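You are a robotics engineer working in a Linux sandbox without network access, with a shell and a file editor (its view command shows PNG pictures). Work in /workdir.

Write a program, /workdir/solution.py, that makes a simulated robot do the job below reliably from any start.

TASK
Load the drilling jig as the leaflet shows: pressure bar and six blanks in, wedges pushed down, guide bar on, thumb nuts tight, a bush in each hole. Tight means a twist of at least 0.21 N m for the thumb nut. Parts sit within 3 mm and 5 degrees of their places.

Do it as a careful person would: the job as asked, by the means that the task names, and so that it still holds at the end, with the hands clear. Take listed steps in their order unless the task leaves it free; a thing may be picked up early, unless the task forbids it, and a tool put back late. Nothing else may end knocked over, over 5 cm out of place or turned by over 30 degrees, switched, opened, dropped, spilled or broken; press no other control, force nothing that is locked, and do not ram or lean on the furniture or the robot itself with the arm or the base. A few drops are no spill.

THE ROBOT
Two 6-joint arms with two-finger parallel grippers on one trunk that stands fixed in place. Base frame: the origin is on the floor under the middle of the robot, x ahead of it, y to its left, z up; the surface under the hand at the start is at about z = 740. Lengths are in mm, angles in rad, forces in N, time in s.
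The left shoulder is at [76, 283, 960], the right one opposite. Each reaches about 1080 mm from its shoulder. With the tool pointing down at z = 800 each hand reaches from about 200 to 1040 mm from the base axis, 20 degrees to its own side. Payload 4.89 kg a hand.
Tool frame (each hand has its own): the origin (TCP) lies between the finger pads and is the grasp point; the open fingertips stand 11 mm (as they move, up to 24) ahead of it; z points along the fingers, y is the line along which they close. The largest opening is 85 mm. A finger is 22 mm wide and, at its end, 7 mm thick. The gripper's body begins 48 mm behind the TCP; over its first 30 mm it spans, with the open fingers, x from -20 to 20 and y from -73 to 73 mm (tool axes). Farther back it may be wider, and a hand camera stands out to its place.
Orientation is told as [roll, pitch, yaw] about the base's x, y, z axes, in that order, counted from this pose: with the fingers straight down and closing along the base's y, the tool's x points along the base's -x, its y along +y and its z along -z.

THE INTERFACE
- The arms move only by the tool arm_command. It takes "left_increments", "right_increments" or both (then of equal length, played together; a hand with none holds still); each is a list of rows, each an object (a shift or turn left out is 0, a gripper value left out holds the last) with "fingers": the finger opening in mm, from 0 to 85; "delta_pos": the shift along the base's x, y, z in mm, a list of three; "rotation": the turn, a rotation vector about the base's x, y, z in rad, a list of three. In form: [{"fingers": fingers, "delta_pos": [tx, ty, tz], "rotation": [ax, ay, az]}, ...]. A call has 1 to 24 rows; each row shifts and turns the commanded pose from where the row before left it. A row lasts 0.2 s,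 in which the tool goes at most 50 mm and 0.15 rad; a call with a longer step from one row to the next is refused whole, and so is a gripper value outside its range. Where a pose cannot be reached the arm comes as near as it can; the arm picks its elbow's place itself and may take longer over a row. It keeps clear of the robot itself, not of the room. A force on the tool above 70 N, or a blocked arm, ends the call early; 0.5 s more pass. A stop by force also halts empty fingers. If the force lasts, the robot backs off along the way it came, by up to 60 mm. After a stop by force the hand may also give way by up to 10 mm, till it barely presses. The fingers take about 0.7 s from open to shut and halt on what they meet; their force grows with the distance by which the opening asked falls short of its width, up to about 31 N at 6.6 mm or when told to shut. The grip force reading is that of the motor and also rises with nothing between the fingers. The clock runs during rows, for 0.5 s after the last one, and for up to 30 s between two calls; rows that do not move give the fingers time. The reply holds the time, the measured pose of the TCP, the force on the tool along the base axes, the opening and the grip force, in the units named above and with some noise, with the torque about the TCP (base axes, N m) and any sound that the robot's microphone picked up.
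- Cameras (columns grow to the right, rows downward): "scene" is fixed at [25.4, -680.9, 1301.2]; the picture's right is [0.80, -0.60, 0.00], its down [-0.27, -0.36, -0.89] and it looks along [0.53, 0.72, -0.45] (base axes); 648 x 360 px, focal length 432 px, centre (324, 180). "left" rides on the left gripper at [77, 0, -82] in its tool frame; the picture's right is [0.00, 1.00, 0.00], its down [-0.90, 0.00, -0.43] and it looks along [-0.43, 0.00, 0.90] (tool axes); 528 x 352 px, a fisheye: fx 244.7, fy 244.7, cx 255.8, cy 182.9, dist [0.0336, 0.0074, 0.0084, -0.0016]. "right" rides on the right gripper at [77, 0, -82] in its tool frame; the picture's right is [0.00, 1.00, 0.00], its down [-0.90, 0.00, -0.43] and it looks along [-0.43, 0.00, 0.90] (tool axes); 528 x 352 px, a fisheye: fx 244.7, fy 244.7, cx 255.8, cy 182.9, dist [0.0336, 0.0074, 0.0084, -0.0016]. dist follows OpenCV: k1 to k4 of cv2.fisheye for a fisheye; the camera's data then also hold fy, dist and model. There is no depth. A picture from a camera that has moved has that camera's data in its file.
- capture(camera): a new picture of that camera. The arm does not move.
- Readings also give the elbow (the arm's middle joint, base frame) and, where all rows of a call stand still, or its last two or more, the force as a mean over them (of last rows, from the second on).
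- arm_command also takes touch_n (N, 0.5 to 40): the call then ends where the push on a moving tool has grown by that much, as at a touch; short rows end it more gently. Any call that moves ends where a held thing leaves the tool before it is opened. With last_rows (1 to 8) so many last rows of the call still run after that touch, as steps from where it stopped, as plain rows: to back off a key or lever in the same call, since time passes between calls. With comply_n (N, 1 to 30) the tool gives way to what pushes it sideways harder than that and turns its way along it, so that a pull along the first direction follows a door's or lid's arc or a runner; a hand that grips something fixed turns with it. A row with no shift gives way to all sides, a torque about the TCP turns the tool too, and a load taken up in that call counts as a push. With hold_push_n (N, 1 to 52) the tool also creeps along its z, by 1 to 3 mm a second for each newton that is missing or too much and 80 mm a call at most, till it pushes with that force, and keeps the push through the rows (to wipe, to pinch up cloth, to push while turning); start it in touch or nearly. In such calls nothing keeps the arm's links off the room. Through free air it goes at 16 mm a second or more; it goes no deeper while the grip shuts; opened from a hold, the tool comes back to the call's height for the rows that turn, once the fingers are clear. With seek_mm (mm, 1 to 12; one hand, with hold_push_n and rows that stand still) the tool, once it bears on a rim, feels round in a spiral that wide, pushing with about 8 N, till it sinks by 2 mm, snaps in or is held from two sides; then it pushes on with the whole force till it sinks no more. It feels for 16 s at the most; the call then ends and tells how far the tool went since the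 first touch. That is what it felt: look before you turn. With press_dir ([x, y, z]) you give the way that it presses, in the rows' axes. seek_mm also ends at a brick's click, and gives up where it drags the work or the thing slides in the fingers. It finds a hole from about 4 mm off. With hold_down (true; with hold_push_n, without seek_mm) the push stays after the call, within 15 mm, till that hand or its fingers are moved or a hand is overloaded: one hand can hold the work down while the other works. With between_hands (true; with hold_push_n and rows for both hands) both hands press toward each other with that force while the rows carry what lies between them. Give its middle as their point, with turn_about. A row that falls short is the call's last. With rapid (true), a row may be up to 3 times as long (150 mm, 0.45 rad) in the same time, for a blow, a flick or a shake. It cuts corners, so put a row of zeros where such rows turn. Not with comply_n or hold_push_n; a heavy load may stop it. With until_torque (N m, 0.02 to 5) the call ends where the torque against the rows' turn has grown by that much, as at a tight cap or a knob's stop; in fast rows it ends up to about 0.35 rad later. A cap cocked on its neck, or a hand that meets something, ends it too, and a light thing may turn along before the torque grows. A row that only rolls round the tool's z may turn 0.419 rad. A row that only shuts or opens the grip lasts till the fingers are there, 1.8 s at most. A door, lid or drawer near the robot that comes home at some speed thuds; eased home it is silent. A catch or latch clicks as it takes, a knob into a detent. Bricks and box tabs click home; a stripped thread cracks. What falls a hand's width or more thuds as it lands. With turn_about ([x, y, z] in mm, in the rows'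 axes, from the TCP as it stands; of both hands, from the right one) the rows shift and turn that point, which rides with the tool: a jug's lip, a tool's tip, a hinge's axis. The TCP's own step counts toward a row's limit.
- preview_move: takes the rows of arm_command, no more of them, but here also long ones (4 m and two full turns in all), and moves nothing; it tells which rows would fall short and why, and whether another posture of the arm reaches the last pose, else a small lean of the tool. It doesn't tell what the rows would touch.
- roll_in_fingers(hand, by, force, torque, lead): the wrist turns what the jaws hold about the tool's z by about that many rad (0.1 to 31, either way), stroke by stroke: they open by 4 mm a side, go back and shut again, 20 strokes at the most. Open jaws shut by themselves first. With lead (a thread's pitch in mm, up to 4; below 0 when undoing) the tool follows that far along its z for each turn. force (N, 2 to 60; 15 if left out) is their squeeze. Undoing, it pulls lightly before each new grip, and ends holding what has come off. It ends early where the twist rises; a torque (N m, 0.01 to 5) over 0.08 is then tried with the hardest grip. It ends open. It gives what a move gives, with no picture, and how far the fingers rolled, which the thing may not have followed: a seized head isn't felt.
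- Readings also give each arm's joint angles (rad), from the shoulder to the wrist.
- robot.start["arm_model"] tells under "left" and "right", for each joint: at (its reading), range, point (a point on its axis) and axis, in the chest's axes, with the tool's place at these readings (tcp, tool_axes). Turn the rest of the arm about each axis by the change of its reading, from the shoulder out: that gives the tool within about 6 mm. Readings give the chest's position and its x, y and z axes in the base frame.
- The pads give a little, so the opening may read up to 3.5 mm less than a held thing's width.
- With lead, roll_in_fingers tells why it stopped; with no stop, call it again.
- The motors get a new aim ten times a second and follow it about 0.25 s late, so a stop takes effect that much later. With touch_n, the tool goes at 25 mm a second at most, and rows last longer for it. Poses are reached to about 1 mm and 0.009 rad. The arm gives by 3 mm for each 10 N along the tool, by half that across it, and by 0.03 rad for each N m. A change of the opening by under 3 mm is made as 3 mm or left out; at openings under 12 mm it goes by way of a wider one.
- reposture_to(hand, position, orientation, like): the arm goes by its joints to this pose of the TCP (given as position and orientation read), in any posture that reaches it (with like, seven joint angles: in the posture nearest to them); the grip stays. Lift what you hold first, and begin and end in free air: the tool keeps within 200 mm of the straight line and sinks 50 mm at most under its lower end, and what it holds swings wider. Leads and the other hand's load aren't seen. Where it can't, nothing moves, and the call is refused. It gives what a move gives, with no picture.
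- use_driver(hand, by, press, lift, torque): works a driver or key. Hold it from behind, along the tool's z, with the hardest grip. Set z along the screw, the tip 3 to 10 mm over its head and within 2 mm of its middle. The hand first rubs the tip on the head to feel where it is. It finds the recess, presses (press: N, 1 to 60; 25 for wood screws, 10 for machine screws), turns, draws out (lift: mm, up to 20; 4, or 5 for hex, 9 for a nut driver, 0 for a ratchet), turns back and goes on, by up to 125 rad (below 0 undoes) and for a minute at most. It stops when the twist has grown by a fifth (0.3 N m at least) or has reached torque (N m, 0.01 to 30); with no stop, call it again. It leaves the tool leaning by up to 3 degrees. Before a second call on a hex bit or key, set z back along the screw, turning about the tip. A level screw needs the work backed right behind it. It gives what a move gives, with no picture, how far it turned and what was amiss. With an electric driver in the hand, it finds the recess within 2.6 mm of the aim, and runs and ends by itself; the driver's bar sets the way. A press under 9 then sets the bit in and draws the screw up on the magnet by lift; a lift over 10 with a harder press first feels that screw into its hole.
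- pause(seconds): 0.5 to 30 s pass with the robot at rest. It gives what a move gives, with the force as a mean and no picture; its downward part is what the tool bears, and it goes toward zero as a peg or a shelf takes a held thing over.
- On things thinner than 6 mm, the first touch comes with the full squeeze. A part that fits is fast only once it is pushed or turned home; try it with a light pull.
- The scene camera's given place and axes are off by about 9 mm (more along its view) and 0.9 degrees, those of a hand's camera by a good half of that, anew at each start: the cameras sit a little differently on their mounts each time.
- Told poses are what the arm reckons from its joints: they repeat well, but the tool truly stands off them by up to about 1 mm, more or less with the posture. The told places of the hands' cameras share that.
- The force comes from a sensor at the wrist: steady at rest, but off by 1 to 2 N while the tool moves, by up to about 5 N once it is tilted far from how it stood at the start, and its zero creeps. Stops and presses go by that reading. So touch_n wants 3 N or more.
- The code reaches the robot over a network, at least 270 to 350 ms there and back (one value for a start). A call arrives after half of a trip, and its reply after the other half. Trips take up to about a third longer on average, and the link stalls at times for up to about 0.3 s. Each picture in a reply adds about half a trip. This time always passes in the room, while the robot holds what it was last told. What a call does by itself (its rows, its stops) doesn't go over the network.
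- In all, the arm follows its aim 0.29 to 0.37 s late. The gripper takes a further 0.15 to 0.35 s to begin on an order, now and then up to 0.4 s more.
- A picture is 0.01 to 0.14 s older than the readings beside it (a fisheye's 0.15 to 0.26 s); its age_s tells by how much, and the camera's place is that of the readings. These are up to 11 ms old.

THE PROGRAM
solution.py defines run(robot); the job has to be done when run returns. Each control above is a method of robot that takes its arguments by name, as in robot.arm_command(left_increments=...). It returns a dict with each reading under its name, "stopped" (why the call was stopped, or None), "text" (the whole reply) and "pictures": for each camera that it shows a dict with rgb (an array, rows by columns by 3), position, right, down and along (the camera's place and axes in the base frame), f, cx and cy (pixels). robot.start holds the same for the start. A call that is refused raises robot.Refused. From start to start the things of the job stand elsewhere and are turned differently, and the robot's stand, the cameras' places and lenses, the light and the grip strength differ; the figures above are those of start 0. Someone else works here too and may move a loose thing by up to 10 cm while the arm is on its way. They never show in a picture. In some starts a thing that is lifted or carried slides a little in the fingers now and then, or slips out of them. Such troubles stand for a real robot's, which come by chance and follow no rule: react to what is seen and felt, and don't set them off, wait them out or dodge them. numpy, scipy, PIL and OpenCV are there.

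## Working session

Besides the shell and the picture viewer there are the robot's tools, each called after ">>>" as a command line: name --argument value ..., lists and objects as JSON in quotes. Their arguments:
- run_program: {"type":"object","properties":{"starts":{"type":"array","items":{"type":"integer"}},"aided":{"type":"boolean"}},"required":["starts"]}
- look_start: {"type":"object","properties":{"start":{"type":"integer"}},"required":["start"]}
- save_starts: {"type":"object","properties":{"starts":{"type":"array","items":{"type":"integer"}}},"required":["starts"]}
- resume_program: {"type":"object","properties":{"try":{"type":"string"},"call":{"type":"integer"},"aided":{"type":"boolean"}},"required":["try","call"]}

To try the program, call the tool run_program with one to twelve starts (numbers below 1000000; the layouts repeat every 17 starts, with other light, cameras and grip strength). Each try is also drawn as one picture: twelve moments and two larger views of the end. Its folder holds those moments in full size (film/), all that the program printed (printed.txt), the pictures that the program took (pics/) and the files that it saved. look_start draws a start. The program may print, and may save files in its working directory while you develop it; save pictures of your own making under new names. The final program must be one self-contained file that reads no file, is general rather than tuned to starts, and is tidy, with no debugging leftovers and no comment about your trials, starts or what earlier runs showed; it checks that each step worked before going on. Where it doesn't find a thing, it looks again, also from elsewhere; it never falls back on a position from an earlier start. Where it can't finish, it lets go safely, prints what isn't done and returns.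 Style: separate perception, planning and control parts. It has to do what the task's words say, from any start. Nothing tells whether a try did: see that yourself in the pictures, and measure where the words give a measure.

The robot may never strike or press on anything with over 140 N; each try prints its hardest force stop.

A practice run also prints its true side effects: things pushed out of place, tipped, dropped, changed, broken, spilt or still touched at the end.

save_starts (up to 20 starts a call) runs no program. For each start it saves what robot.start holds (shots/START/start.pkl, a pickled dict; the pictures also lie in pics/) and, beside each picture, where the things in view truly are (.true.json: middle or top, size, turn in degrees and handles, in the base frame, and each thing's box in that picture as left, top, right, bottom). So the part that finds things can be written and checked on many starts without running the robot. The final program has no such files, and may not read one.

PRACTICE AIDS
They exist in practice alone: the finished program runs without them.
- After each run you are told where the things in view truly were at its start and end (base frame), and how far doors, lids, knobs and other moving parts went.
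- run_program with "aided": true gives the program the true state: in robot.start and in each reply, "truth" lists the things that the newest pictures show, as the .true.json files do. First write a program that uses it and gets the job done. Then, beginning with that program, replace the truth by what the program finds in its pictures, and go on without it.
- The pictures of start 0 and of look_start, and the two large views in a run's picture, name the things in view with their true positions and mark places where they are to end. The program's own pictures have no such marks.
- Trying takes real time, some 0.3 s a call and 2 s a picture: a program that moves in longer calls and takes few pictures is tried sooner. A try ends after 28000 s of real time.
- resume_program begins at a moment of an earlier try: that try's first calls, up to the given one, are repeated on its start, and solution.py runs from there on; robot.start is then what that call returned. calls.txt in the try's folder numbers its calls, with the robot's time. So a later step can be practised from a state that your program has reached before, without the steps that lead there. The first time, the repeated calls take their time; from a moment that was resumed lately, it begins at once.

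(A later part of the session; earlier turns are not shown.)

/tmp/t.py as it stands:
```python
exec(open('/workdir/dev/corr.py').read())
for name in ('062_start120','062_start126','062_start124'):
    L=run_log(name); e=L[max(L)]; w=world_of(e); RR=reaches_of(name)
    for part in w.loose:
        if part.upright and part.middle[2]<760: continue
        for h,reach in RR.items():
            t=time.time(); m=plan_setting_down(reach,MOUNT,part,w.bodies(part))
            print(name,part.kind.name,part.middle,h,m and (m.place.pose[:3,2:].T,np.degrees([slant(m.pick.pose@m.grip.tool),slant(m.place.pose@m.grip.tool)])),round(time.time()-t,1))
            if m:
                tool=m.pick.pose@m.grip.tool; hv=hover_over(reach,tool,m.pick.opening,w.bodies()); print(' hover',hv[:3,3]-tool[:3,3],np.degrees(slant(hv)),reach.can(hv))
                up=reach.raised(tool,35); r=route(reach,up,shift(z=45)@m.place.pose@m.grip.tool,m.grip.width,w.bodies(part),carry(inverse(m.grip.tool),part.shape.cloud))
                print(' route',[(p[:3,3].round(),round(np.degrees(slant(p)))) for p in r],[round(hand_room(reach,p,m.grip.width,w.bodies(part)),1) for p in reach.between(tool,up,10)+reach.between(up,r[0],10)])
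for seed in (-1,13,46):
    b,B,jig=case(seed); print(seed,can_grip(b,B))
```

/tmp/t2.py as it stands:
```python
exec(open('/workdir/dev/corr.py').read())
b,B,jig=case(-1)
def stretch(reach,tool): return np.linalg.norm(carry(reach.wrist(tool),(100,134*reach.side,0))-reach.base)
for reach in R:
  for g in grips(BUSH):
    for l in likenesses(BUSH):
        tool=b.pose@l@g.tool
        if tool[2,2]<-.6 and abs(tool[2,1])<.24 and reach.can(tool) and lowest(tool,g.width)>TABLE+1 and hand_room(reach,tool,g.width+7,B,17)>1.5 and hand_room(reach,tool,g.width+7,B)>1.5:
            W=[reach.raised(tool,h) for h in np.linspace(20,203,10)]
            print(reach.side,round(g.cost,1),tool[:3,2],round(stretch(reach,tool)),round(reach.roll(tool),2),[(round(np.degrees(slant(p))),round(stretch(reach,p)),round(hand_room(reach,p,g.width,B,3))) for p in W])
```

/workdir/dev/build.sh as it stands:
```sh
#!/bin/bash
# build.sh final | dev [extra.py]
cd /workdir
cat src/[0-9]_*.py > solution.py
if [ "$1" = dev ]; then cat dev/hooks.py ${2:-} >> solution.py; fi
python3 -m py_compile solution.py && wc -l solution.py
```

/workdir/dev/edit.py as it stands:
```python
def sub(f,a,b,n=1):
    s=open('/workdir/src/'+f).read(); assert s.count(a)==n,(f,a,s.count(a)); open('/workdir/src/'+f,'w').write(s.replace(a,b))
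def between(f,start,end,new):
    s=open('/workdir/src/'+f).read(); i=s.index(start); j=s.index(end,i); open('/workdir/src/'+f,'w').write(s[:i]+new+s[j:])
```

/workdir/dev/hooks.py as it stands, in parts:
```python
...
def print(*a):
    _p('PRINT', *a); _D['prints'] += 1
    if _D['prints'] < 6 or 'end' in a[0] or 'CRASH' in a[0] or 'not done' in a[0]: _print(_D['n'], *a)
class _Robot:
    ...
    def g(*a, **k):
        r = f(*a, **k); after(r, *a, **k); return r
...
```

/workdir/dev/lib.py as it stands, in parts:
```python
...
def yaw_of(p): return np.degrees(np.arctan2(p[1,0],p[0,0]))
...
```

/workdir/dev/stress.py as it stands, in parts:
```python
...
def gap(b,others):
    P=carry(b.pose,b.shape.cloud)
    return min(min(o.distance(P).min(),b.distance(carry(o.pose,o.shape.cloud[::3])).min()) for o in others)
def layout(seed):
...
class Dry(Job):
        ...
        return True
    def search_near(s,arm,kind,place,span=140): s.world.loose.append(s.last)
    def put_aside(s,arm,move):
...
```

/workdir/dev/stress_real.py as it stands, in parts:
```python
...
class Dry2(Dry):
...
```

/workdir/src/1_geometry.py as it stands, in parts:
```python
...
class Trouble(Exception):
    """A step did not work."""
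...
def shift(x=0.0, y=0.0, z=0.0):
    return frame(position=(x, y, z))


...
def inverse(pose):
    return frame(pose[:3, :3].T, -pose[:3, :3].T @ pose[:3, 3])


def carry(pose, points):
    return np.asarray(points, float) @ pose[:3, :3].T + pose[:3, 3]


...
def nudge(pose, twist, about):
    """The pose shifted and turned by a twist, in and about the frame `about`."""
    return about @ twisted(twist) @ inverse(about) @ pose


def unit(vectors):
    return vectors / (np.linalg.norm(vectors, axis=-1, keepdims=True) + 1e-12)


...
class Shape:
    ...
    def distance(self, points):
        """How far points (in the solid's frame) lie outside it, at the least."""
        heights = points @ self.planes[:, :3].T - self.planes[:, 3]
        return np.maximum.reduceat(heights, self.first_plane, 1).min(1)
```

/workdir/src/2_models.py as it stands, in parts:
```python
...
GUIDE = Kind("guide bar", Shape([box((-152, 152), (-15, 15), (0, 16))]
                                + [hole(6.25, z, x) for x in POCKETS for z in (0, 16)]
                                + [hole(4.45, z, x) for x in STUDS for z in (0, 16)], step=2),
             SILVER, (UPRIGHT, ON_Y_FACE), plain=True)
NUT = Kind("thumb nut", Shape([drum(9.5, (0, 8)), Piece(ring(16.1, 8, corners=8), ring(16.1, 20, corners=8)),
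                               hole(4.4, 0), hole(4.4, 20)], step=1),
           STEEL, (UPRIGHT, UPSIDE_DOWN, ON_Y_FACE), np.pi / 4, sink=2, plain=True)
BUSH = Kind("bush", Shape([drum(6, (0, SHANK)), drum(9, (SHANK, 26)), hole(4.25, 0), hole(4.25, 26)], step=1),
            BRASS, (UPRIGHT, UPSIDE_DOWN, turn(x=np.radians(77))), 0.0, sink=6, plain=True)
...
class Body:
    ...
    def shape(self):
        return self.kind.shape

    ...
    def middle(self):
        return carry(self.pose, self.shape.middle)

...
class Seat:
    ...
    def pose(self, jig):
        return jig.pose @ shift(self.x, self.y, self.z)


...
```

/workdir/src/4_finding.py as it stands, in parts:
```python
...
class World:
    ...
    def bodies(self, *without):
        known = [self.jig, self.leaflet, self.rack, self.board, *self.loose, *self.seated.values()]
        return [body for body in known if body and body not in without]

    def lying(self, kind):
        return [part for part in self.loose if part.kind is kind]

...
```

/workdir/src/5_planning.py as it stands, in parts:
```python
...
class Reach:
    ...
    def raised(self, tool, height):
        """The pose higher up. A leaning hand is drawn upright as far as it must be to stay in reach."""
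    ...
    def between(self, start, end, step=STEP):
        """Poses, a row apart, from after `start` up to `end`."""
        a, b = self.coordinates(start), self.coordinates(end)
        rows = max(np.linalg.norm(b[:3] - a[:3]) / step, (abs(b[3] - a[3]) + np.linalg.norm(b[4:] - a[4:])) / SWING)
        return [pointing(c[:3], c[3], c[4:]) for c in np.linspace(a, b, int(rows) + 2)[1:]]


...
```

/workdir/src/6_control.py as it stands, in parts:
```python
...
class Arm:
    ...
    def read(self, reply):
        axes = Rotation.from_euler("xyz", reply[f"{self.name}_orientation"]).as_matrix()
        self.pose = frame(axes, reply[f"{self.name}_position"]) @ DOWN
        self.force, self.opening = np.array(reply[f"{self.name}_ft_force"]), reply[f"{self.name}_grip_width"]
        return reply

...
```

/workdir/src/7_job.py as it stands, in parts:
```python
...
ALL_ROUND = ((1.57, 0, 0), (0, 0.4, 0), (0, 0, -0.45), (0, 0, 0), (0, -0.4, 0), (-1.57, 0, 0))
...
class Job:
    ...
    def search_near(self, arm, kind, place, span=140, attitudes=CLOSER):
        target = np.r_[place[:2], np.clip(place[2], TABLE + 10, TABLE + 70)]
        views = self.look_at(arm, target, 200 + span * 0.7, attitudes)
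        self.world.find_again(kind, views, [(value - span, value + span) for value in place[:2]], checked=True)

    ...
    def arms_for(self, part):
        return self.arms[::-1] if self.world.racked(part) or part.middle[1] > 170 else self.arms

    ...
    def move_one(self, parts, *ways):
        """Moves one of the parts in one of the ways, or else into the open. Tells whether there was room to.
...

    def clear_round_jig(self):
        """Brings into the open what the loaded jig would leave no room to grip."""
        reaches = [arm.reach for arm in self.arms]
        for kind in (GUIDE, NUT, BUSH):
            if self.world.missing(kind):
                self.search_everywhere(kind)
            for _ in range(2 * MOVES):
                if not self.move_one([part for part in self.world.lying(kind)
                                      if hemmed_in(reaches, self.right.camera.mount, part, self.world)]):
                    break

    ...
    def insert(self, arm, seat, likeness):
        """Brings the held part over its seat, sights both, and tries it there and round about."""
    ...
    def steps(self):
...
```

```bash
cd /workdir && python3 - <<'EOF'
import sys; sys.path.insert(0,'dev')
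from edit import *
between('5_planning.py','    def raised','    def between','''    def raised(self, tool, height):
        """The pose higher up, with the hand leant back toward the shoulder as far as it must be to stay in reach."""
        lifted, place = shift(z=height) @ tool, shift(*tool[:3, 3] + height * Z)
        axis = unit(np.cross(tool[:3, 3] - self.base, Z))
        poses = (nudge(lifted, (0, 0, 0, *axis * angle), place) for angle in np.linspace(0, 0.24, 17))
        return next(filter(self.can, poses), lifted)

''')
EOF
python3 /tmp/t2.py; sed -i "s/for name in ('062_start120','062_start126','062_start124')/for name in ('062_start120',)/" /tmp/t.py; python3 /tmp/t.py; (timeout 550 python3 dev/stress_real.py 0 12 > /tmp/s1.txt 2>&1 &  timeout 550 python3 dev/stress_real.py 22 34 > /tmp/s2.txt 2>&1; wait); cat /tmp/s1.txt /tmp/s2.txt
```

```text
1.0 3.3 [-0.1  -0.26 -0.96] 794 -2.45 [(16, 796, 1), (16, 798, 0), (16, 800, 7), (16, 803, 17), (17, 802, 20), (17, 803, 20), (17, 803, 20), (18, 804, 20), (18, 802, 20), (19, 804, 20)]
1.0 3.6 [-0.1  -0.26 -0.96] 794 -2.45 [(16, 796, 1), (16, 797, -1), (16, 800, 7), (16, 803, 17), (17, 802, 20), (17, 802, 20), (17, 803, 20), (18, 804, 20), (18, 802, 20), (19, 803, 20)]
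1.0 3.9 [-0.1  -0.26 -0.96] 794 -2.46 [(16, 796, 1), (16, 797, -1), (16, 800, 7), (16, 803, 19), (17, 802, 20), (17, 803, 20), (17, 803, 20), (18, 804, 20), (18, 802, 20), (19, 804, 20)]
062_start120 bush [764.13  26.   833.48] right None 2.4
062_start120 bush [764.13  26.   833.48] left (array([[  0.  ,   0.  ,   1.  ],
       [520.  , -20.  , 740.01]]), array([21., 21.])) 4.2
 hover [ 0.  0. 75.] 18.215484699977118 True
 route [(array([773.,  27., 969.]), 16), (array([529., -20., 969.]), 21), (array([529., -20., 825.]), 21)] [np.float64(5.0), np.float64(5.4), np.float64(2.9), np.float64(0.7), np.float64(-0.7), np.float64(-0.5), np.float64(5.0), np.float64(8.6), np.float64(13.6), 20.0, 20.0, 20.0]
-1 True
13 True
46 True
0 ok ['moved pres', 'moved guid', 'moved thum', 'moved bush'] 14s
1 ok ['aside bush', 'moved pres', 'moved guid', 'moved bush', 'aside bush'] 14s
2 ok ['moved guid', 'moved thum', 'moved bush', 'aside bush', 'aside bush'] 51s
3 ok ['moved guid', 'moved thum', 'moved bush', 'aside bush'] 22s
4 ok ['aside bush', 'moved guid', 'moved bush'] 11s
5 ok ['aside bush', 'moved guid', 'moved bush'] 23s
6 ok ['moved guid', 'moved bush'] 9s
7 ok ['aside bush', 'moved guid', 'moved bush', 'aside bush', 'aside bush'] 45s
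8 ok ['aside bush', 'aside bush', 'moved guid', 'moved bush', 'aside bush'] 40s
9 ok ['moved guid', 'moved thum', 'aside thum', 'moved bush', 'aside bush'] 12s
10 ok ['aside bush', 'moved guid', 'moved thum', 'moved bush'] 8s
11 ok ['moved guid', 'moved bush'] 6s
22 ok ['aside bush', 'moved pres', 'moved guid', 'moved thum', 'moved bush', 'aside bush'] 29s
23 ok ['moved pres', 'moved guid', 'moved bush'] 10s
24 ok ['aside bush', 'moved guid', 'moved bush', 'aside bush'] 14s
25 ok ['aside bush', 'aside bush', 'moved pres', 'moved guid', 'moved thum', 'moved bush'] 51s
26 ok ['moved pres', 'moved guid', 'moved thum', 'moved bush'] 10s
27 ok ['moved bush', 'aside bush', 'moved pres', 'moved guid'] 14s
28 ok ['moved guid', 'moved bush'] 8s
29 ok ['moved guid', 'moved bush', 'aside bush'] 23s
Traceback (most recent call last):
  File "/workdir/dev/stress_real.py", line 34, in <module>
    try: step()
         ~~~~^^
  File "/workdir/dev/stress_real.py", line 28, in fill
    if seat.kind not in (BLANK,WEDGE): return super().fill(seat)
                                              ~~~~~~~~~~~~^^^^^^
  File "/workdir/src/7_job.py", line 347, in fill
    self.search_near(self.arms_for(parts[0])[0], seat.kind, parts[0].middle, 120, ALL_ROUND)
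    ~~~~~~~~~~~~~~~~^^^^^^^^^^^^^^^^^^^^^^^^^^^^^^^^^^^^^^^^^^^^^^^^^^^^^^^^^^^^^^^^^^^^^^^^
TypeError: Dry.search_near() takes from 4 to 5 positional arguments but 6 were given
```

```bash
cd /workdir && sed -i 's/def search_near(s,arm,kind,place,span=140): s.world.loose.append(s.last)/def search_near(s,arm,kind,place,span=140,att=None): att or s.world.loose.append(s.last)/' dev/stress.py && cat > /tmp/t.py <<'EOF'
import sys
sys.argv=['x','9','10']
exec(open('/workdir/dev/stress_real.py').read().split("if __name__=='__main__':\n  for seed in (range(*args)")[0])
seed=30
j=Dry2(layout(seed),seed)
for name,step in j.steps()[1:-1]:
    try: step()
    except Trouble as e: print(e); break
w=j.world; g=w.lying(GUIDE)[0]; print(g.middle,yaw_of(g.pose),w.jig.pose[:3,3])
for b in w.bodies(g):
    d=gap(g,[b])
    if d<60: print(b.kind.name,round(d),carry(inverse(g.pose),b.middle).round())
im=np.full((700,700,3),255,np.uint8)
for b in w.bodies():
    for lo,hi,_ in b.shape.solids:
        P=carry(b.pose,np.vstack([lo,hi]))[:,:2]; q=np.c_[250-P[:,1],1050-P[:,0]]
        cv2.polylines(im,[cv2.convexHull(q.astype(np.int32))],True,(0,0,255) if b is g else (0,0,0))
cv2.imwrite('/tmp/o.png',im)
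EOF
python3 /tmp/t.py
```

```text
there is no room to grip the guide bar as it was seen to lie
[ 729.6  -222.87  748.01] -0.13161657320624512 [692.99  20.37 740.  ]
jig 49 [-51. 243.  83.]
leaflet 11 [261. 239. 138.]
bush board 5 [-22. -62.   9.]
thumb nut 29 [-196.  -41.   10.]
```

View /tmp/o.png

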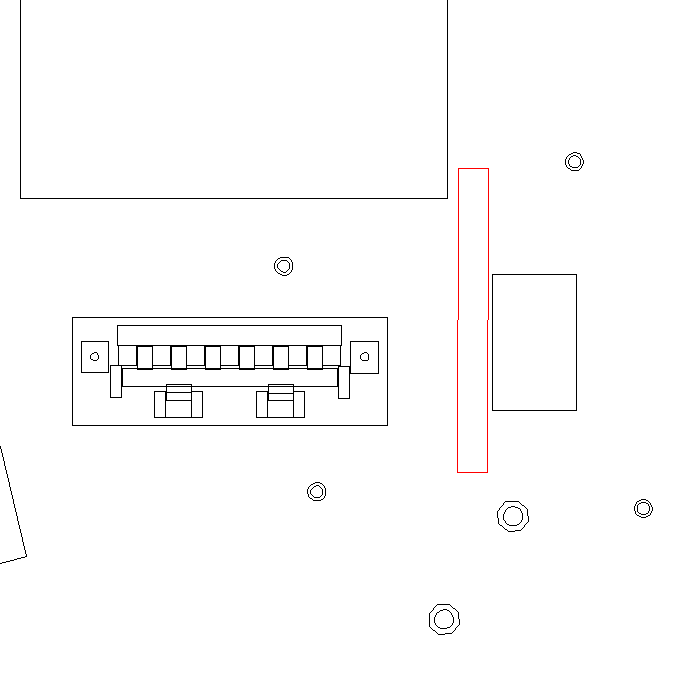

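```bash
cd /workdir && python3 - <<'EOF'
import sys; sys.path.insert(0,'dev')
from edit import *
sub('7_job.py','''                self.search_near(self.arms_for(parts[0])[0], seat.kind, parts[0].middle, 120, ALL_ROUND)
                raise Trouble(f"there is no room to grip the {seat.kind.name} as it was seen to lie")
''','''                self.make_room(parts[0])
                raise Trouble(f"there was no room to grip the {seat.kind.name}")
''')
sub('7_job.py','''    def clear_round_jig(self):
''','''    def make_room(self, part):
        """Moves a small part away from one that cannot be gripped, or else looks again how that one lies."""
        small = [other for other in self.world.loose if other.kind in (NUT, BUSH) and other is not part]
        if not self.move_one([other for other in small if part.distance(other.middle[None])[0] < 60]):
            self.search_near(self.arms_for(part)[0], part.kind, part.middle, 120, ALL_ROUND)

    def clear_round_jig(self):
''')
s=open('dev/stress_real.py').read()
s=s.replace("""        try: step()
        except Trouble as e:""","""        try:
            try: step()
            except Trouble as e: j.notes.append('again'); step()
        except Trouble as e:""")
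open('dev/stress_real.py','w').write(s)
EOF
python3 dev/stress_real.py 30 31; (cat dev/ex_slip.py; echo "_SLIPS={'bush':4}; _FROM=0.1") > /tmp/x.py; dev/build.sh dev /tmp/x.py
```

```text
30 ok ['moved bush', 'aside bush', 'aside bush', 'moved pres', 'moved guid', 'aside thum', 'again', 'DRAG [-100.    0.    0.]'] 21s
2093 solution.py
```

>>> run_program --starts '[128,129,130,131,132,133,134,135]' --aided true

```text
start 128: the program ran to its end; ended at 1767 s after 555 calls; force stops 0; side effects: none; picture: runs/063_start128/film.png
truly, at the start (base frame, mm): pressure bar middle [485.0, 98.0, 765.0], turned 7.0 degrees; guide bar middle [373.0, -162.0, 748.0], turned -67.0 degrees; slat blank middle [597.0, 225.0, 806.0], turned -87.0 degrees; slat blank middle [645.0, 227.0, 806.0], turned -87.0 degrees; slat blank middle [693.0, 229.0, 806.0], turned -87.0 degrees; slat blank middle [741.0, 231.0, 806.0], turned -87.0 degrees; slat blank middle [695.0, 173.0, 806.0], turned -87.0 degrees; slat blank middle [743.0, 176.0, 806.0], turned -87.0 degrees; clamping wedge middle [599.0, 169.0, 786.0], turned -87.0 degrees; clamping wedge middle [647.0, 171.0, 786.0], turned -87.0 degrees; drill bush middle [430.0, -374.0, 753.0], turned 40.0 degrees; drill bush middle [463.0, -452.0, 753.0], turned 29.0 degrees; drill bush middle [751.0, -72.0, 753.0], turned 170.0 degrees; drill bush middle [521.0, -237.0, 753.0], turned -27.0 degrees; drill bush middle [718.0, -112.0, 753.0], turned -117.0 degrees; drill bush middle [481.0, -377.0, 753.0], turned -81.0 degrees
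truly, at the end (base frame, mm): pressure bar middle [617.0, -80.0, 785.0], turned -90.0 degrees; guide bar middle [638.0, -80.0, 888.0], turned -90.0 degrees; slat blank middle [638.0, -97.0, 820.0], turned -90.0 degrees; slat blank middle [638.0, 5.0, 820.0], turned -90.0 degrees; slat blank middle [638.0, -29.0, 820.0], turned -90.0 degrees; slat blank middle [638.0, -63.0, 820.0], turned -90.0 degrees; slat blank middle [638.0, -131.0, 820.0], turned -90.0 degrees; slat blank middle [638.0, -165.0, 820.0], turned -90.0 degrees; clamping wedge middle [603.0, -131.0, 806.0], turned -90.0 degrees; clamping wedge middle [603.0, -29.0, 806.0], turned -90.0 degrees; drill bush middle [638.0, -165.0, 894.0], turned 92.0 degrees; drill bush middle [638.0, -131.0, 894.0], turned -62.0 degrees; drill bush middle [638.0, -64.0, 894.0], turned -137.0 degrees; drill bush middle [638.0, 5.0, 894.0], turned -37.0 degrees; drill bush middle [638.0, -29.0, 894.0], turned 130.0 degrees; drill bush middle [638.0, -97.0, 894.0], turned -53.0 degrees
47 trouble: the right hand does not hold the pressure bar as it should
61 trouble: the right hand does not hold the pressure bar as it should
393 trouble: the right arm did not arrive: the held thing left the tool
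412 trouble: the right arm did not arrive: the held thing left the tool
555 end; cpu 202 seated 18

start 129: the program ran to its end; ended at 1949 s after 612 calls; force stops 0; side effects: none; picture: runs/063_start129/film.png
truly, at the start (base frame, mm): pressure bar middle [537.0, 9.0, 765.0], turned -90.0 degrees; guide bar middle [463.0, -41.0, 748.0], turned -88.0 degrees; slat blank middle [493.0, 292.0, 806.0], turned -91.0 degrees; slat blank middle [541.0, 291.0, 806.0], turned -91.0 degrees; slat blank middle [589.0, 290.0, 806.0], turned -91.0 degrees; slat blank middle [637.0, 289.0, 806.0], turned -91.0 degrees; slat blank middle [587.0, 234.0, 806.0], turned -91.0 degrees; slat blank middle [635.0, 233.0, 806.0], turned -91.0 degrees; clamping wedge middle [491.0, 236.0, 786.0], turned -91.0 degrees; clamping wedge middle [539.0, 235.0, 786.0], turned -91.0 degrees; drill bush middle [645.0, -188.0, 753.0], turned -32.0 degrees; drill bush middle [810.0, -335.0, 753.0], turned -68.0 degrees; drill bush middle [815.0, -163.0, 753.0], turned 162.0 degrees; drill bush middle [697.0, -85.0, 748.0], turned 85.0 degrees; drill bush middle [708.0, 29.0, 753.0], turned -37.0 degrees; drill bush middle [718.0, -187.0, 753.0], turned -160.0 degrees
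truly, at the end (base frame, mm): pressure bar middle [617.0, 20.0, 785.0], turned -90.0 degrees; guide bar middle [639.0, 20.0, 888.0], turned -90.0 degrees; slat blank middle [638.0, 3.0, 820.0], turned -90.0 degrees; slat blank middle [638.0, 105.0, 820.0], turned -90.0 degrees; slat blank middle [638.0, 37.0, 820.0], turned -90.0 degrees; slat blank middle [638.0, 71.0, 820.0], turned -90.0 degrees; slat blank middle [638.0, -65.0, 820.0], turned -90.0 degrees; slat blank middle [638.0, -31.0, 820.0], turned -90.0 degrees; clamping wedge middle [603.0, -32.0, 806.0], turned -90.0 degrees; clamping wedge middle [603.0, 71.0, 806.0], turned -90.0 degrees; drill bush middle [639.0, 105.0, 894.0], turned -22.0 degrees; drill bush middle [639.0, 3.0, 894.0], turned 33.0 degrees; drill bush middle [739.0, -84.0, 753.0], turned -89.0 degrees; drill bush middle [639.0, 37.0, 894.0], turned 116.0 degrees; drill bush middle [676.0, 234.0, 748.0], turned -162.0 degrees; drill bush middle [639.0, 71.0, 894.0], turned -63.0 degrees
93 trouble: the right arm did not arrive: stopped in row 5 (right hand): the held thing left the tool; the commanded pose is now the measured one
109 trouble: the right arm did not arrive: stopped in row 5 (right hand): the held thing left the tool; the commanded pose is now the measured one
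385 trouble: the right arm did not arrive: the held thing left the tool
404 trouble: the right arm did not arrive: the held thing left the tool
485 trouble: the right arm did not arrive: stopped in row 9 (right hand): the held thing left the tool; the commanded pose is now the measured one
612 not done: bush in place, bush pushed down, last look
612 end; cpu 317 seated 16

start 130: the program ran to its end; ended at 1561 s after 474 calls; force stops 0; side effects: none; picture: runs/063_start130/film.png
truly, at the start (base frame, mm): pressure bar middle [452.0, 140.0, 765.0], turned -70.0 degrees; guide bar middle [678.0, -190.0, 748.0], turned 0.0 degrees; slat blank middle [619.0, 286.0, 806.0], turned -79.0 degrees; slat blank middle [666.0, 295.0, 806.0], turned -79.0 degrees; slat blank middle [713.0, 304.0, 806.0], turned -79.0 degrees; slat blank middle [761.0, 313.0, 806.0], turned -79.0 degrees; slat blank middle [724.0, 249.0, 806.0], turned -79.0 degrees; slat blank middle [771.0, 258.0, 806.0], turned -79.0 degrees; clamping wedge middle [630.0, 231.0, 786.0], turned -79.0 degrees; clamping wedge middle [677.0, 240.0, 786.0], turned -79.0 degrees; drill bush middle [569.0, -433.0, 753.0], turned 49.0 degrees; drill bush middle [445.0, -267.0, 753.0], turned 5.0 degrees; drill bush middle [477.0, -90.0, 753.0], turned -61.0 degrees; drill bush middle [809.0, -127.0, 753.0], turned 29.0 degrees; drill bush middle [535.0, -302.0, 753.0], turned 131.0 degrees; drill bush middle [403.0, -172.0, 753.0], turned -19.0 degrees
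truly, at the end (base frame, mm): pressure bar middle [667.0, 19.0, 785.0], turned -90.0 degrees; guide bar middle [688.0, 20.0, 888.0], turned 90.0 degrees; slat blank middle [688.0, -65.0, 820.0], turned -90.0 degrees; slat blank middle [688.0, 3.0, 820.0], turned -90.0 degrees; slat blank middle [688.0, 37.0, 820.0], turned -90.0 degrees; slat blank middle [688.0, 71.0, 820.0], turned -90.0 degrees; slat blank middle [688.0, -31.0, 820.0], turned -90.0 degrees; slat blank middle [688.0, 105.0, 820.0], turned -90.0 degrees; clamping wedge middle [653.0, -31.0, 806.0], turned -90.0 degrees; clamping wedge middle [653.0, 71.0, 806.0], turned -90.0 degrees; drill bush middle [569.0, -433.0, 753.0], turned 49.0 degrees; drill bush middle [445.0, -267.0, 753.0], turned 5.0 degrees; drill bush middle [490.0, -110.0, 748.0], turned -16.0 degrees; drill bush middle [535.0, -302.0, 753.0], turned 131.0 degrees; drill bush middle [396.0, -510.0, 748.0], turned -24.0 degrees; thumb nut middle [688.0, -115.0, 906.0], turned 95.0 degrees
281 trouble: the right arm did not arrive: the held thing left the tool
300 trouble: the right arm did not arrive: the held thing left the tool
319 trouble: the right arm did not arrive: the held thing left the tool
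445 trouble: the bush does not go in
464 trouble: the right arm did not arrive: the held thing left the tool
474 not done: bush in place, bush pushed down, last look
474 end; cpu 112 seated 12

start 131: the program ran to its end; ended at 1568 s after 491 calls; force stops 0; side effects: none; picture: runs/063_start131/film.png
truly, at the start (base frame, mm): pressure bar middle [452.0, 56.0, 765.0], turned -123.0 degrees; guide bar middle [457.0, -221.0, 748.0], turned 0.0 degrees; slat blank middle [551.0, 290.0, 806.0], turned -95.0 degrees; slat blank middle [599.0, 286.0, 806.0], turned -95.0 degrees; slat blank middle [646.0, 282.0, 806.0], turned -95.0 degrees; slat blank middle [694.0, 278.0, 806.0], turned -95.0 degrees; slat blank middle [642.0, 226.0, 806.0], turned -95.0 degrees; slat blank middle [690.0, 222.0, 806.0], turned -95.0 degrees; clamping wedge middle [546.0, 234.0, 786.0], turned -95.0 degrees; clamping wedge middle [594.0, 230.0, 786.0], turned -95.0 degrees; drill bush middle [721.0, -241.0, 753.0], turned 63.0 degrees; drill bush middle [467.0, -69.0, 753.0], turned 57.0 degrees; drill bush middle [503.0, -312.0, 753.0], turned 86.0 degrees; drill bush middle [820.0, -101.0, 753.0], turned -1.0 degrees; drill bush middle [775.0, -115.0, 753.0], turned 72.0 degrees; drill bush middle [788.0, -214.0, 753.0], turned 35.0 degrees
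truly, at the end (base frame, mm): pressure bar middle [667.0, -31.0, 785.0], turned -90.0 degrees; guide bar middle [687.0, -29.0, 888.0], turned 90.0 degrees; slat blank middle [688.0, -81.0, 820.0], turned -90.0 degrees; slat blank middle [688.0, 55.0, 820.0], turned -90.0 degrees; slat blank middle [688.0, 21.0, 820.0], turned -90.0 degrees; slat blank middle [688.0, -13.0, 820.0], turned -90.0 degrees; slat blank middle [688.0, -47.0, 820.0], turned -90.0 degrees; slat blank middle [688.0, -115.0, 820.0], turned -90.0 degrees; clamping wedge middle [653.0, -82.0, 806.0], turned -90.0 degrees; clamping wedge middle [653.0, 20.0, 806.0], turned -90.0 degrees; drill bush middle [837.0, 29.0, 748.0], turned 165.0 degrees; drill bush middle [688.0, 22.0, 894.0], turned 135.0 degrees; drill bush middle [687.0, -12.0, 894.0], turned 136.0 degrees; drill bush middle [687.0, -46.0, 894.0], turned 46.0 degrees; drill bush middle [688.0, -80.0, 894.0], turned 148.0 degrees; drill bush middle [676.0, 55.0, 895.0], turned 56.0 degrees
281 trouble: the right hand does not hold the bush as it should
301 trouble: the right arm did not arrive: the held thing left the tool
335 trouble: the right arm did not arrive: the held thing left the tool
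354 trouble: the right arm did not arrive: the held thing left the tool
374 trouble: the right arm did not arrive: the held thing left the tool
491 CRASH Traceback (most recent call last):
  File "solution.py", line 2063, in run
    try: _run(wrapped)
         ~~~~^^^^^^^^^
  File "solution.py", line 1956, in run
    while steps and job.attempt(steps[0][1]):
                    ~~~~~~~~~~~^^^^^^^^^^^^^
  File "solution.py", line 1941, in attempt
    self.recover()
    ~~~~~~~~~~~~^^
  File "solution.py", line 1873, in recover
    self.search_near(arm, part.kind, part.middle)
    ~~~~~~~~~~~~~~~~^^^^^^^^^^^^^^^^^^^^^^^^^^^^^
  File "solution.py", line 1603, in search_near
    self.world.find_again(kind, views, [(value - span, value + span) for value in place[:2]], checked=True)
    ~~~~~~~~~~~~~~~~~~~~~^^^^^^^^^^^^^^^^^^^^^^^^^^^^^^^^^^^^^^^^^^^^^^^^^^^^^^^^^^^^^^^^^^^^^^^^^^^^^^^^^^
  File "solution.py", line 1998, in g
    r = f(*a, **k); after(r, *a, **k); return r
  File "solution.py", line 974, in find_again
    found += [replace(body, score=0.85 * body.score) for body in find_strays(kind, views, area, others)
                                                                 ~~~~~~~~~~~^^^^^^^^^^^^^^^^^^^^^^^^^^^
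  File "solution.py", line 1998, in g
    r = f(*a, **k); after(r, *a, **k); return r
  File "solution.py", line 883, in find_strays
    volume = colour_volume(kind, views, area, pitch, others)
  File "solution.py", line 833, in colour_volume
    shown &= (tones * shown).sum(0) > 1
TypeError: ufunc 'bitwise_and' not supported for the input types, and the inputs could not be safely coerced to any supported types according to the casting rule ''safe''

491 end; cpu 174 seated 17

start 132: the program ran to its end; ended at 1789 s after 560 calls; force stops 0; side effects: none; picture: runs/063_start132/film.png
truly, at the start (base frame, mm): pressure bar middle [465.0, -122.0, 765.0], turned 4.0 degrees; guide bar middle [678.0, -190.0, 748.0], turned 0.0 degrees; slat blank middle [494.0, 307.0, 806.0], turned -76.0 degrees; slat blank middle [541.0, 318.0, 806.0], turned -76.0 degrees; slat blank middle [588.0, 330.0, 806.0], turned -76.0 degrees; slat blank middle [634.0, 341.0, 806.0], turned -76.0 degrees; slat blank middle [601.0, 275.0, 806.0], turned -76.0 degrees; slat blank middle [648.0, 287.0, 806.0], turned -76.0 degrees; clamping wedge middle [508.0, 253.0, 786.0], turned -76.0 degrees; clamping wedge middle [554.0, 264.0, 786.0], turned -76.0 degrees; drill bush middle [935.0, -235.0, 753.0], turned 8.0 degrees; drill bush middle [883.0, -324.0, 753.0], turned 121.0 degrees; drill bush middle [553.0, -68.0, 753.0], turned -169.0 degrees; drill bush middle [537.0, -395.0, 753.0], turned 170.0 degrees; drill bush middle [762.0, -105.0, 753.0], turned -25.0 degrees; drill bush middle [779.0, -34.0, 753.0], turned 0.0 degrees
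truly, at the end (base frame, mm): pressure bar middle [667.0, 19.0, 785.0], turned 90.0 degrees; guide bar middle [688.0, 19.0, 888.0], turned 90.0 degrees; slat blank middle [688.0, -65.0, 820.0], turned -90.0 degrees; slat blank middle [688.0, -31.0, 820.0], turned -90.0 degrees; slat blank middle [688.0, 71.0, 820.0], turned -90.0 degrees; slat blank middle [688.0, 105.0, 820.0], turned -90.0 degrees; slat blank middle [688.0, 37.0, 820.0], turned -90.0 degrees; slat blank middle [688.0, 3.0, 820.0], turned -90.0 degrees; clamping wedge middle [653.0, -32.0, 806.0], turned -90.0 degrees; clamping wedge middle [653.0, 70.0, 806.0], turned -90.0 degrees; drill bush middle [689.0, 71.0, 894.0], turned -41.0 degrees; drill bush middle [689.0, -65.0, 894.0], turned -131.0 degrees; drill bush middle [689.0, 37.0, 894.0], turned -146.0 degrees; drill bush middle [688.0, -31.0, 894.0], turned -130.0 degrees; drill bush middle [688.0, 104.0, 894.0], turned 29.0 degrees; drill bush middle [689.0, 3.0, 894.0], turned -119.0 degrees
46 trouble: the right hand does not hold the bush as it should
61 trouble: the right hand does not hold the bush as it should
402 trouble: the right arm did not arrive: the held thing left the tool
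422 trouble: the right arm did not arrive: the held thing left the tool
442 trouble: the right arm did not arrive: the held thing left the tool
560 end; cpu 287 seated 18

start 133: the program ran to its end; ended at 2181 s after 639 calls; force stops 0; side effects: none; picture: runs/063_start133/film.png
truly, at the start (base frame, mm): pressure bar middle [488.0, 12.0, 765.0], turned 130.0 degrees; guide bar middle [626.0, -246.0, 748.0], turned 4.0 degrees; slat blank middle [415.0, 217.0, 806.0], turned -84.0 degrees; slat blank middle [463.0, 222.0, 806.0], turned -84.0 degrees; slat blank middle [511.0, 227.0, 806.0], turned -84.0 degrees; slat blank middle [559.0, 232.0, 806.0], turned -84.0 degrees; slat blank middle [517.0, 172.0, 806.0], turned -84.0 degrees; slat blank middle [565.0, 177.0, 806.0], turned -84.0 degrees; clamping wedge middle [421.0, 161.0, 786.0], turned -84.0 degrees; clamping wedge middle [469.0, 166.0, 786.0], turned -84.0 degrees; drill bush middle [838.0, -299.0, 753.0], turned -2.0 degrees; drill bush middle [535.0, -136.0, 753.0], turned -3.0 degrees; drill bush middle [547.0, -396.0, 753.0], turned 19.0 degrees; drill bush middle [772.0, -426.0, 753.0], turned -46.0 degrees; drill bush middle [748.0, -111.0, 753.0], turned 92.0 degrees; drill bush middle [409.0, -174.0, 753.0], turned 179.0 degrees
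truly, at the end (base frame, mm): pressure bar middle [617.0, -30.0, 785.0], turned 90.0 degrees; guide bar middle [638.0, -29.0, 888.0], turned 90.0 degrees; slat blank middle [638.0, -81.0, 820.0], turned -90.0 degrees; slat blank middle [638.0, -115.0, 820.0], turned -90.0 degrees; slat blank middle [638.0, 55.0, 820.0], turned -90.0 degrees; slat blank middle [638.0, 21.0, 820.0], turned -90.0 degrees; slat blank middle [638.0, -13.0, 820.0], turned -90.0 degrees; slat blank middle [638.0, -47.0, 820.0], turned -90.0 degrees; clamping wedge middle [603.0, -82.0, 806.0], turned -90.0 degrees; clamping wedge middle [603.0, 21.0, 806.0], turned -90.0 degrees; drill bush middle [639.0, -114.0, 894.0], turned -52.0 degrees; drill bush middle [638.0, 56.0, 894.0], turned -31.0 degrees; drill bush middle [639.0, -12.0, 894.0], turned 137.0 degrees; drill bush middle [638.0, -80.0, 894.0], turned 122.0 degrees; drill bush middle [639.0, -46.0, 894.0], turned 174.0 degrees; drill bush middle [638.0, 21.0, 894.0], turned -151.0 degrees
299 trouble: the right arm did not arrive: the held thing left the tool
350 trouble: the right arm did not arrive: the held thing left the tool
370 trouble: the right arm did not arrive: the held thing left the tool
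389 trouble: the right arm did not arrive: the held thing left the tool
431 trouble: the bush lies nearer to something than it seemed
639 end; cpu 423 seated 18

start 134: the program ran to its end; ended at 2228 s after 731 calls; force stops 0; side effects: none; picture: runs/063_start134/film.png
truly, at the start (base frame, mm): pressure bar middle [557.0, 49.0, 765.0], turned -77.0 degrees; guide bar middle [442.0, -24.0, 748.0], turned -91.0 degrees; slat blank middle [644.0, 337.0, 806.0], turned -108.0 degrees; slat blank middle [690.0, 322.0, 806.0], turned -108.0 degrees; slat blank middle [735.0, 307.0, 806.0], turned -108.0 degrees; slat blank middle [781.0, 292.0, 806.0], turned -108.0 degrees; slat blank middle [718.0, 253.0, 806.0], turned -108.0 degrees; slat blank middle [763.0, 239.0, 806.0], turned -108.0 degrees; clamping wedge middle [627.0, 283.0, 786.0], turned -108.0 degrees; clamping wedge middle [672.0, 268.0, 786.0], turned -108.0 degrees; drill bush middle [781.0, 31.0, 753.0], turned 169.0 degrees; drill bush middle [739.0, -209.0, 753.0], turned -14.0 degrees; drill bush middle [456.0, -348.0, 753.0], turned 82.0 degrees; drill bush middle [574.0, -271.0, 753.0], turned -2.0 degrees; drill bush middle [811.0, -89.0, 753.0], turned 160.0 degrees; drill bush middle [538.0, -242.0, 753.0], turned -172.0 degrees
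truly, at the end (base frame, mm): pressure bar middle [667.0, 21.0, 785.0], turned -90.0 degrees; guide bar middle [688.0, 19.0, 888.0], turned -90.0 degrees; slat blank middle [688.0, 37.0, 820.0], turned -90.0 degrees; slat blank middle [688.0, 105.0, 820.0], turned -90.0 degrees; slat blank middle [688.0, 71.0, 820.0], turned -90.0 degrees; slat blank middle [688.0, 3.0, 820.0], turned -90.0 degrees; slat blank middle [688.0, -65.0, 820.0], turned -90.0 degrees; slat blank middle [688.0, -31.0, 820.0], turned -90.0 degrees; clamping wedge middle [653.0, -32.0, 806.0], turned -90.0 degrees; clamping wedge middle [653.0, 71.0, 806.0], turned -90.0 degrees; drill bush middle [688.0, 104.0, 894.0], turned -43.0 degrees; drill bush middle [688.0, 3.0, 894.0], turned 145.0 degrees; drill bush middle [688.0, 37.0, 894.0], turned 121.0 degrees; drill bush middle [688.0, 70.0, 894.0], turned 29.0 degrees; drill bush middle [687.0, -32.0, 894.0], turned -143.0 degrees; drill bush middle [688.0, -66.0, 894.0], turned -48.0 degrees
281 trouble: the right arm did not arrive: the held thing left the tool
329 trouble: the right arm did not arrive: the held thing left the tool
353 trouble: the right arm did not arrive: stopped in row 14 (right hand): the held thing left the tool; the commanded pose is now the measured one
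396 trouble: the right arm did not arrive: the held thing left the tool
473 trouble: the bush is not to be brought to the jig
731 end; cpu 418 seated 18

start 135: the program ran to its end; ended at 1941 s after 642 calls; force stops 0; side effects: none; picture: runs/063_start135/film.png
truly, at the start (base frame, mm): pressure bar middle [405.0, 61.0, 765.0], turned 8.0 degrees; guide bar middle [619.0, -150.0, 748.0], turned 2.0 degrees; slat blank middle [503.0, 335.0, 806.0], turned -81.0 degrees; slat blank middle [550.0, 342.0, 806.0], turned -81.0 degrees; slat blank middle [597.0, 350.0, 806.0], turned -81.0 degrees; slat blank middle [645.0, 357.0, 806.0], turned -81.0 degrees; slat blank middle [606.0, 294.0, 806.0], turned -81.0 degrees; slat blank middle [654.0, 302.0, 806.0], turned -81.0 degrees; clamping wedge middle [511.0, 279.0, 786.0], turned -81.0 degrees; clamping wedge middle [559.0, 287.0, 786.0], turned -81.0 degrees; drill bush middle [600.0, -323.0, 753.0], turned 177.0 degrees; drill bush middle [542.0, -240.0, 753.0], turned -57.0 degrees; drill bush middle [763.0, 71.0, 753.0], turned -116.0 degrees; drill bush middle [406.0, -44.0, 753.0], turned 160.0 degrees; drill bush middle [578.0, -360.0, 753.0], turned 112.0 degrees; drill bush middle [758.0, -304.0, 753.0], turned -21.0 degrees
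truly, at the end (base frame, mm): pressure bar middle [617.0, 70.0, 785.0], turned 90.0 degrees; guide bar middle [638.0, 70.0, 888.0], turned 90.0 degrees; slat blank middle [638.0, -15.0, 820.0], turned -90.0 degrees; slat blank middle [638.0, 19.0, 820.0], turned -90.0 degrees; slat blank middle [638.0, 155.0, 820.0], turned -90.0 degrees; slat blank middle [638.0, 121.0, 820.0], turned -90.0 degrees; slat blank middle [638.0, 53.0, 820.0], turned -90.0 degrees; slat blank middle [638.0, 87.0, 820.0], turned -90.0 degrees; clamping wedge middle [603.0, 19.0, 806.0], turned -90.0 degrees; clamping wedge middle [603.0, 121.0, 806.0], turned -90.0 degrees; drill bush middle [638.0, 53.0, 894.0], turned 139.0 degrees; drill bush middle [638.0, 121.0, 894.0], turned -45.0 degrees; drill bush middle [638.0, 155.0, 894.0], turned 140.0 degrees; drill bush middle [638.0, 87.0, 894.0], turned 122.0 degrees; drill bush middle [638.0, 19.0, 894.0], turned 29.0 degrees; thumb nut middle [638.0, 205.0, 906.0], turned -33.0 degrees
278 trouble: the right arm did not arrive: the held thing left the tool
314 trouble: the right arm did not arrive: the held thing left the tool
334 trouble: the right arm did not arrive: the held thing left the tool
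381 trouble: the right arm did not arrive: the held thing left the tool
508 trouble: no bush is to be found
642 not done: bush in place, bush pushed down, last look
642 end; cpu 283 seated 17
```

```bash
cd /workdir && cat > dev/sl.sh <<'EOF'
#!/bin/bash
# sl.sh RUN FROMCALL [N]: the recovery story of a run
awk -v from=$2 '{n=substr($1,2)+0} n>=from' /workdir/runs/$1/log.txt | grep "SLIP\|AGAIN\|strays\|NOPLAN\|PRINT\|foreign True\|PLAN\|NOT SHOWN" | sed 's/ err\[[^]]*\] tilt0//g; s/ cost [0-9. ]*//; s/ open .*//; s/  */ /g' | cut -c1-${4:-200} | head -${3:-40}
EOF
chmod +x dev/sl.sh; echo 129; dev/sl.sh 063_start129 385 34; echo 130; dev/sl.sh 063_start130 280 24
```

```text
129
[385 1366s] SLIP bush [439.7 -68.3 181.7]
[385 1366s] PRINT trouble: the right arm did not arrive: the held thing left the tool
[393 1384s] strays bush 0.85[ 639. -480. 753.]z1.0 0.81[ 638. -479. 758.]z1.0 0.79[ 637. -478. 759.]z1.0 0.73[ 639. -480. 762.]z-1.0
[393 1384s] AGAIN bush missing 0 ['0.69[ 645. -188. 753.]', '0.65[ 718. -187. 753.]', '0.60[ 815. -163. 753.]', '0.57[ 811. -336. 753.]', '0.82[ 639. -480. 753.]', '0.63[ 497. -499. 749.] err[ 0.9 -0.
[393 1384s] PLAN bush -85 right seat from [ 639.3 -480. 753. ]yaw -20>0 slant 0>0
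[404 1416s] SLIP bush [-46.3 -1.1 216.7]
[404 1416s] PRINT trouble: the right arm did not arrive: the held thing left the tool
[412 1433s] strays bush 0.28[588. 208. 963.]z0.2 0.27[600. 208. 963.]z0.2 0.24[626. 209. 953.]z0.2 0.24[601. 210. 960.]z0.2 err[-88.5 -26.1 215.2] tilt77
[412 1433s] AGAIN bush missing 1 ['0.69[ 645. -188. 753.]', '0.65[ 718. -187. 753.]', '0.60[ 815. -163. 753.]', '0.57[ 811. -336. 753.]', '0.63[ 497. -499. 749.] err[ 0.9 -0.2 0.7] tilt77'] TRUTH [([2
[412 1433s] PLAN bush -85 right seat from [ 645.3 -188. 753. ]yaw -130>-120 slant 0>0
[431 1496s] PLAN bush -51 right seat from [ 717.8 -187.2 753. ]yaw 10>50 slant 0>0
[449 1546s] PLAN bush right put_aside from [ 496.9 -499.2 748.7]yaw 46>-20 slant 46>31
[462 1582s] PLAN bush -17 right seat from [ 530. -480. 753.]yaw -20>50 slant 0>0
[477 1612s] PLAN bush 17 right seat from [ 814.7 -163. 753. ]yaw 40>50 slant 0>0
[485 1631s] PRINT trouble: the right arm did not arrive: stopped in row 9 (right hand): the held thing left the tool; the commanded pose is now the measured one
[493 1647s] strays bush 0.67[739. -84. 755.]z-1.0 0.67[739. -84. 755.]z-1.0 0.67[739. -84. 757.]z-1.0 0.65[739. -84. 750.]z1.0 err[-0. -0.2 2. ] tilt180
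[493 1647s] AGAIN bush missing 1 ['0.57[ 811. -336. 753.]', '0.65[739. -84. 753.] err[-0.1 -0.3 0. ] tilt180'] TRUTH [([-85.0, -0.0, 155.0], 0), ([355.0, 171.0, 13.0], 0), ([104.0, 100.0, 14.0], 180),
[493 1647s] PLAN bush 17 right seat from [ 810.6 -335.9 753. ]yaw 0>50 slant 0>0
[504 1674s] SLIP bush [321.2 153.6 193.3]
[504 1674s] PRINT trouble: the right arm did not arrive: the held thing left the tool
[512 1691s] strays bush 0.54[ 794. -326. 750.]z0.2 0.54[ 794. -326. 749.]z0.2 0.54[ 794. -325. 750.]z0.2 0.54[ 794. -325. 751.]z0.2 err[-0.3 0.5 2. ] tilt77
[512 1691s] AGAIN bush missing 1 ['0.65[739. -84. 753.] err[-0.1 -0.3 0. ] tilt180', '0.59[ 794. -326. 749.] err[-0.3 0.4 0.7] tilt77'] TRUTH [([-85.0, -0.0, 155.0], 0), ([346.0, 155.0, 8.0], 77), ([1
[512 1691s] PLAN bush right put_aside from [ 793.7 -325.6 748.7]yaw -87>-20 slant 46>31
[520 1716s] PRINT trouble: the right arm did not arrive: stopped in row 7 (right hand): the held thing left the tool; the commanded pose is now the measured one
[529 1737s] strays bush 0.59[ 790. -365. 752.]z0.4 0.55[ 791. -365. 748.]z0.2 0.55[ 791. -365. 748.]z0.2 0.54[ 791. -365. 749.]z0.2 err[-0.6 -0.2 3.8] tilt77
[529 1737s] AGAIN bush missing 1 ['0.65[739. -84. 753.] err[-0.1 -0.3 0. ] tilt180', '0.60[ 791. -365. 749.] err[-0.2 0.3 0.7] tilt77'] TRUTH [([-85.0, -0.0, 155.0], 0), ([385.0, 152.0, 8.0], 77), ([1
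[529 1737s] PLAN bush right put_aside from [ 790.8 -364.7 748.7]yaw -79>-20 slant 46>31
[542 1775s] PLAN bush 17 right seat from [ 670. -480. 753.]yaw -20>50 slant 0>0
[556 1804s] NOPLAN [('bush', array([738.9, -84.3, 753. ]))]
[566 1824s] strays bush 0.68[739. -84. 753.]z-1.0 0.57[739. -84. 748.]z1.0 0.57[739. -84. 749.]z1.0 0.56[739. -84. 749.]z1.0 err[ 0.2 -0.1 0.5] tilt180
[566 1824s] AGAIN bush missing 1 ['0.63[739. -84. 753.] err[ 0.3 -0.1 0. ] tilt180'] TRUTH [([-85.0, -0.0, 155.0], 0), ([17.0, -0.0, 155.0], 0), ([104.0, 100.0, 14.0], 180), ([-17.0, -0.0, 155.0], 0),
[566 1824s] PRINT trouble: there was no room to grip the bush
[566 1824s] NOPLAN [('bush', array([739.3, -84.1, 753. ]))]
[577 1853s] strays bush 0.67[739. -84. 754.]z-1.0 0.60[739. -84. 749.]z1.0 0.60[739. -84. 749.]z1.0 err[ 0.2 -0.1 1. ] tilt180
130
[281 1017s] SLIP bush [ 109.3 -210.8 191.2]
[281 1017s] PRINT trouble: the right arm did not arrive: the held thing left the tool
[289 1033s] strays bush 0.85[ 403. -172. 757.]z1.0 0.75[ 402. -172. 756.]z-1.0 0.72[ 403. -170. 763.]z1.0 0.71[ 403. -171. 763.]z-1.0
[289 1033s] AGAIN bush missing 0 ['0.70[ 569. -433. 753.]', '0.65[ 535. -302. 753.]', '0.63[ 808. -126. 753.] err[318.4 -16.1 5. ] tilt77', '0.58[ 446. -267. 753.]', '0.83[ 403. -171. 753.]', '0.58[ 4
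[289 1033s] PLAN bush -85 right seat from [ 402.6 -171.4 753. ]yaw 20>40 slant 0>0
[300 1066s] SLIP bush [-83.7 0.3 181.7]
[300 1066s] PRINT trouble: the right arm did not arrive: the held thing left the tool
[308 1082s] strays bush 0.82[687. 105. 903.]z1.0 0.56[687. 106. 909.]z-1.0 0.25[670. 227. 949.]z-1.0 0.25[638. 243. 929.]z0.4 err[0.3 0.3 0.9] tilt1
[308 1082s] AGAIN bush missing 0 ['0.70[ 569. -433. 753.]', '0.65[ 535. -302. 753.]', '0.63[ 808. -126. 753.]', '0.58[ 446. -267. 753.]', '0.58[ 490. -109. 749.] err[-0.4 0.5 0.7] tilt77', '0.82[687. 
[308 1082s] PLAN bush -85 right seat from [687.3 105.3 902.8]yaw 60>50 slant 0>0
[319 1112s] SLIP bush [-85.5 0.3 194.5]
[319 1112s] PRINT trouble: the right arm did not arrive: the held thing left the tool
[327 1127s] strays bush 0.78[687. 107. 904.]z1.0 0.54[689. 105. 909.]z-0.9 0.41[669. 238. 945.]z-0.8 0.26[669. 243. 942.]z-1.0 err[-0.9 -0.2 0.4] tilt13
[327 1127s] AGAIN bush missing 0 ['0.70[ 569. -433. 753.]', '0.65[ 535. -302. 753.]', '0.63[ 808. -126. 753.]', '0.58[ 446. -267. 753.]', '0.58[ 490. -109. 749.] err[-0.4 0.5 0.7] tilt77', '0.51[687. 
[327 1127s] PLAN bush -85 right seat from [687.4 105.7 897.3]yaw 50>50 slant 0>0
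[445 1490s] PRINT trouble: the bush does not go in
[453 1510s] PLAN bush -85 right seat from [ 420. -480. 753.]yaw -30>0 slant 0>0
[464 1531s] SLIP bush [ 469.5 -254.4 191.7]
[464 1531s] PRINT trouble: the right arm did not arrive: the held thing left the tool
[472 1549s] strays bush 0.81[ 568. -433. 753.]z1.0 0.70[ 568. -434. 763.]z-1.0 0.69[ 566. -433. 760.]z1.0 0.68[ 566. -433. 765.]z-1.0
[472 1549s] AGAIN bush missing 0 ['0.65[ 535. -302. 753.]', '0.63[ 808. -126. 753.]', '0.58[ 446. -267. 753.]', '0.58[ 490. -109. 749.] err[-0.4 0.5 0.7] tilt77', '0.69[ 568. -433. 753.]', '0.62[ 396.
[474 1561s] PRINT not done: bush in place, bush pushed down, last look
[474 1561s] PRINT end; cpu 112 seated 12
```

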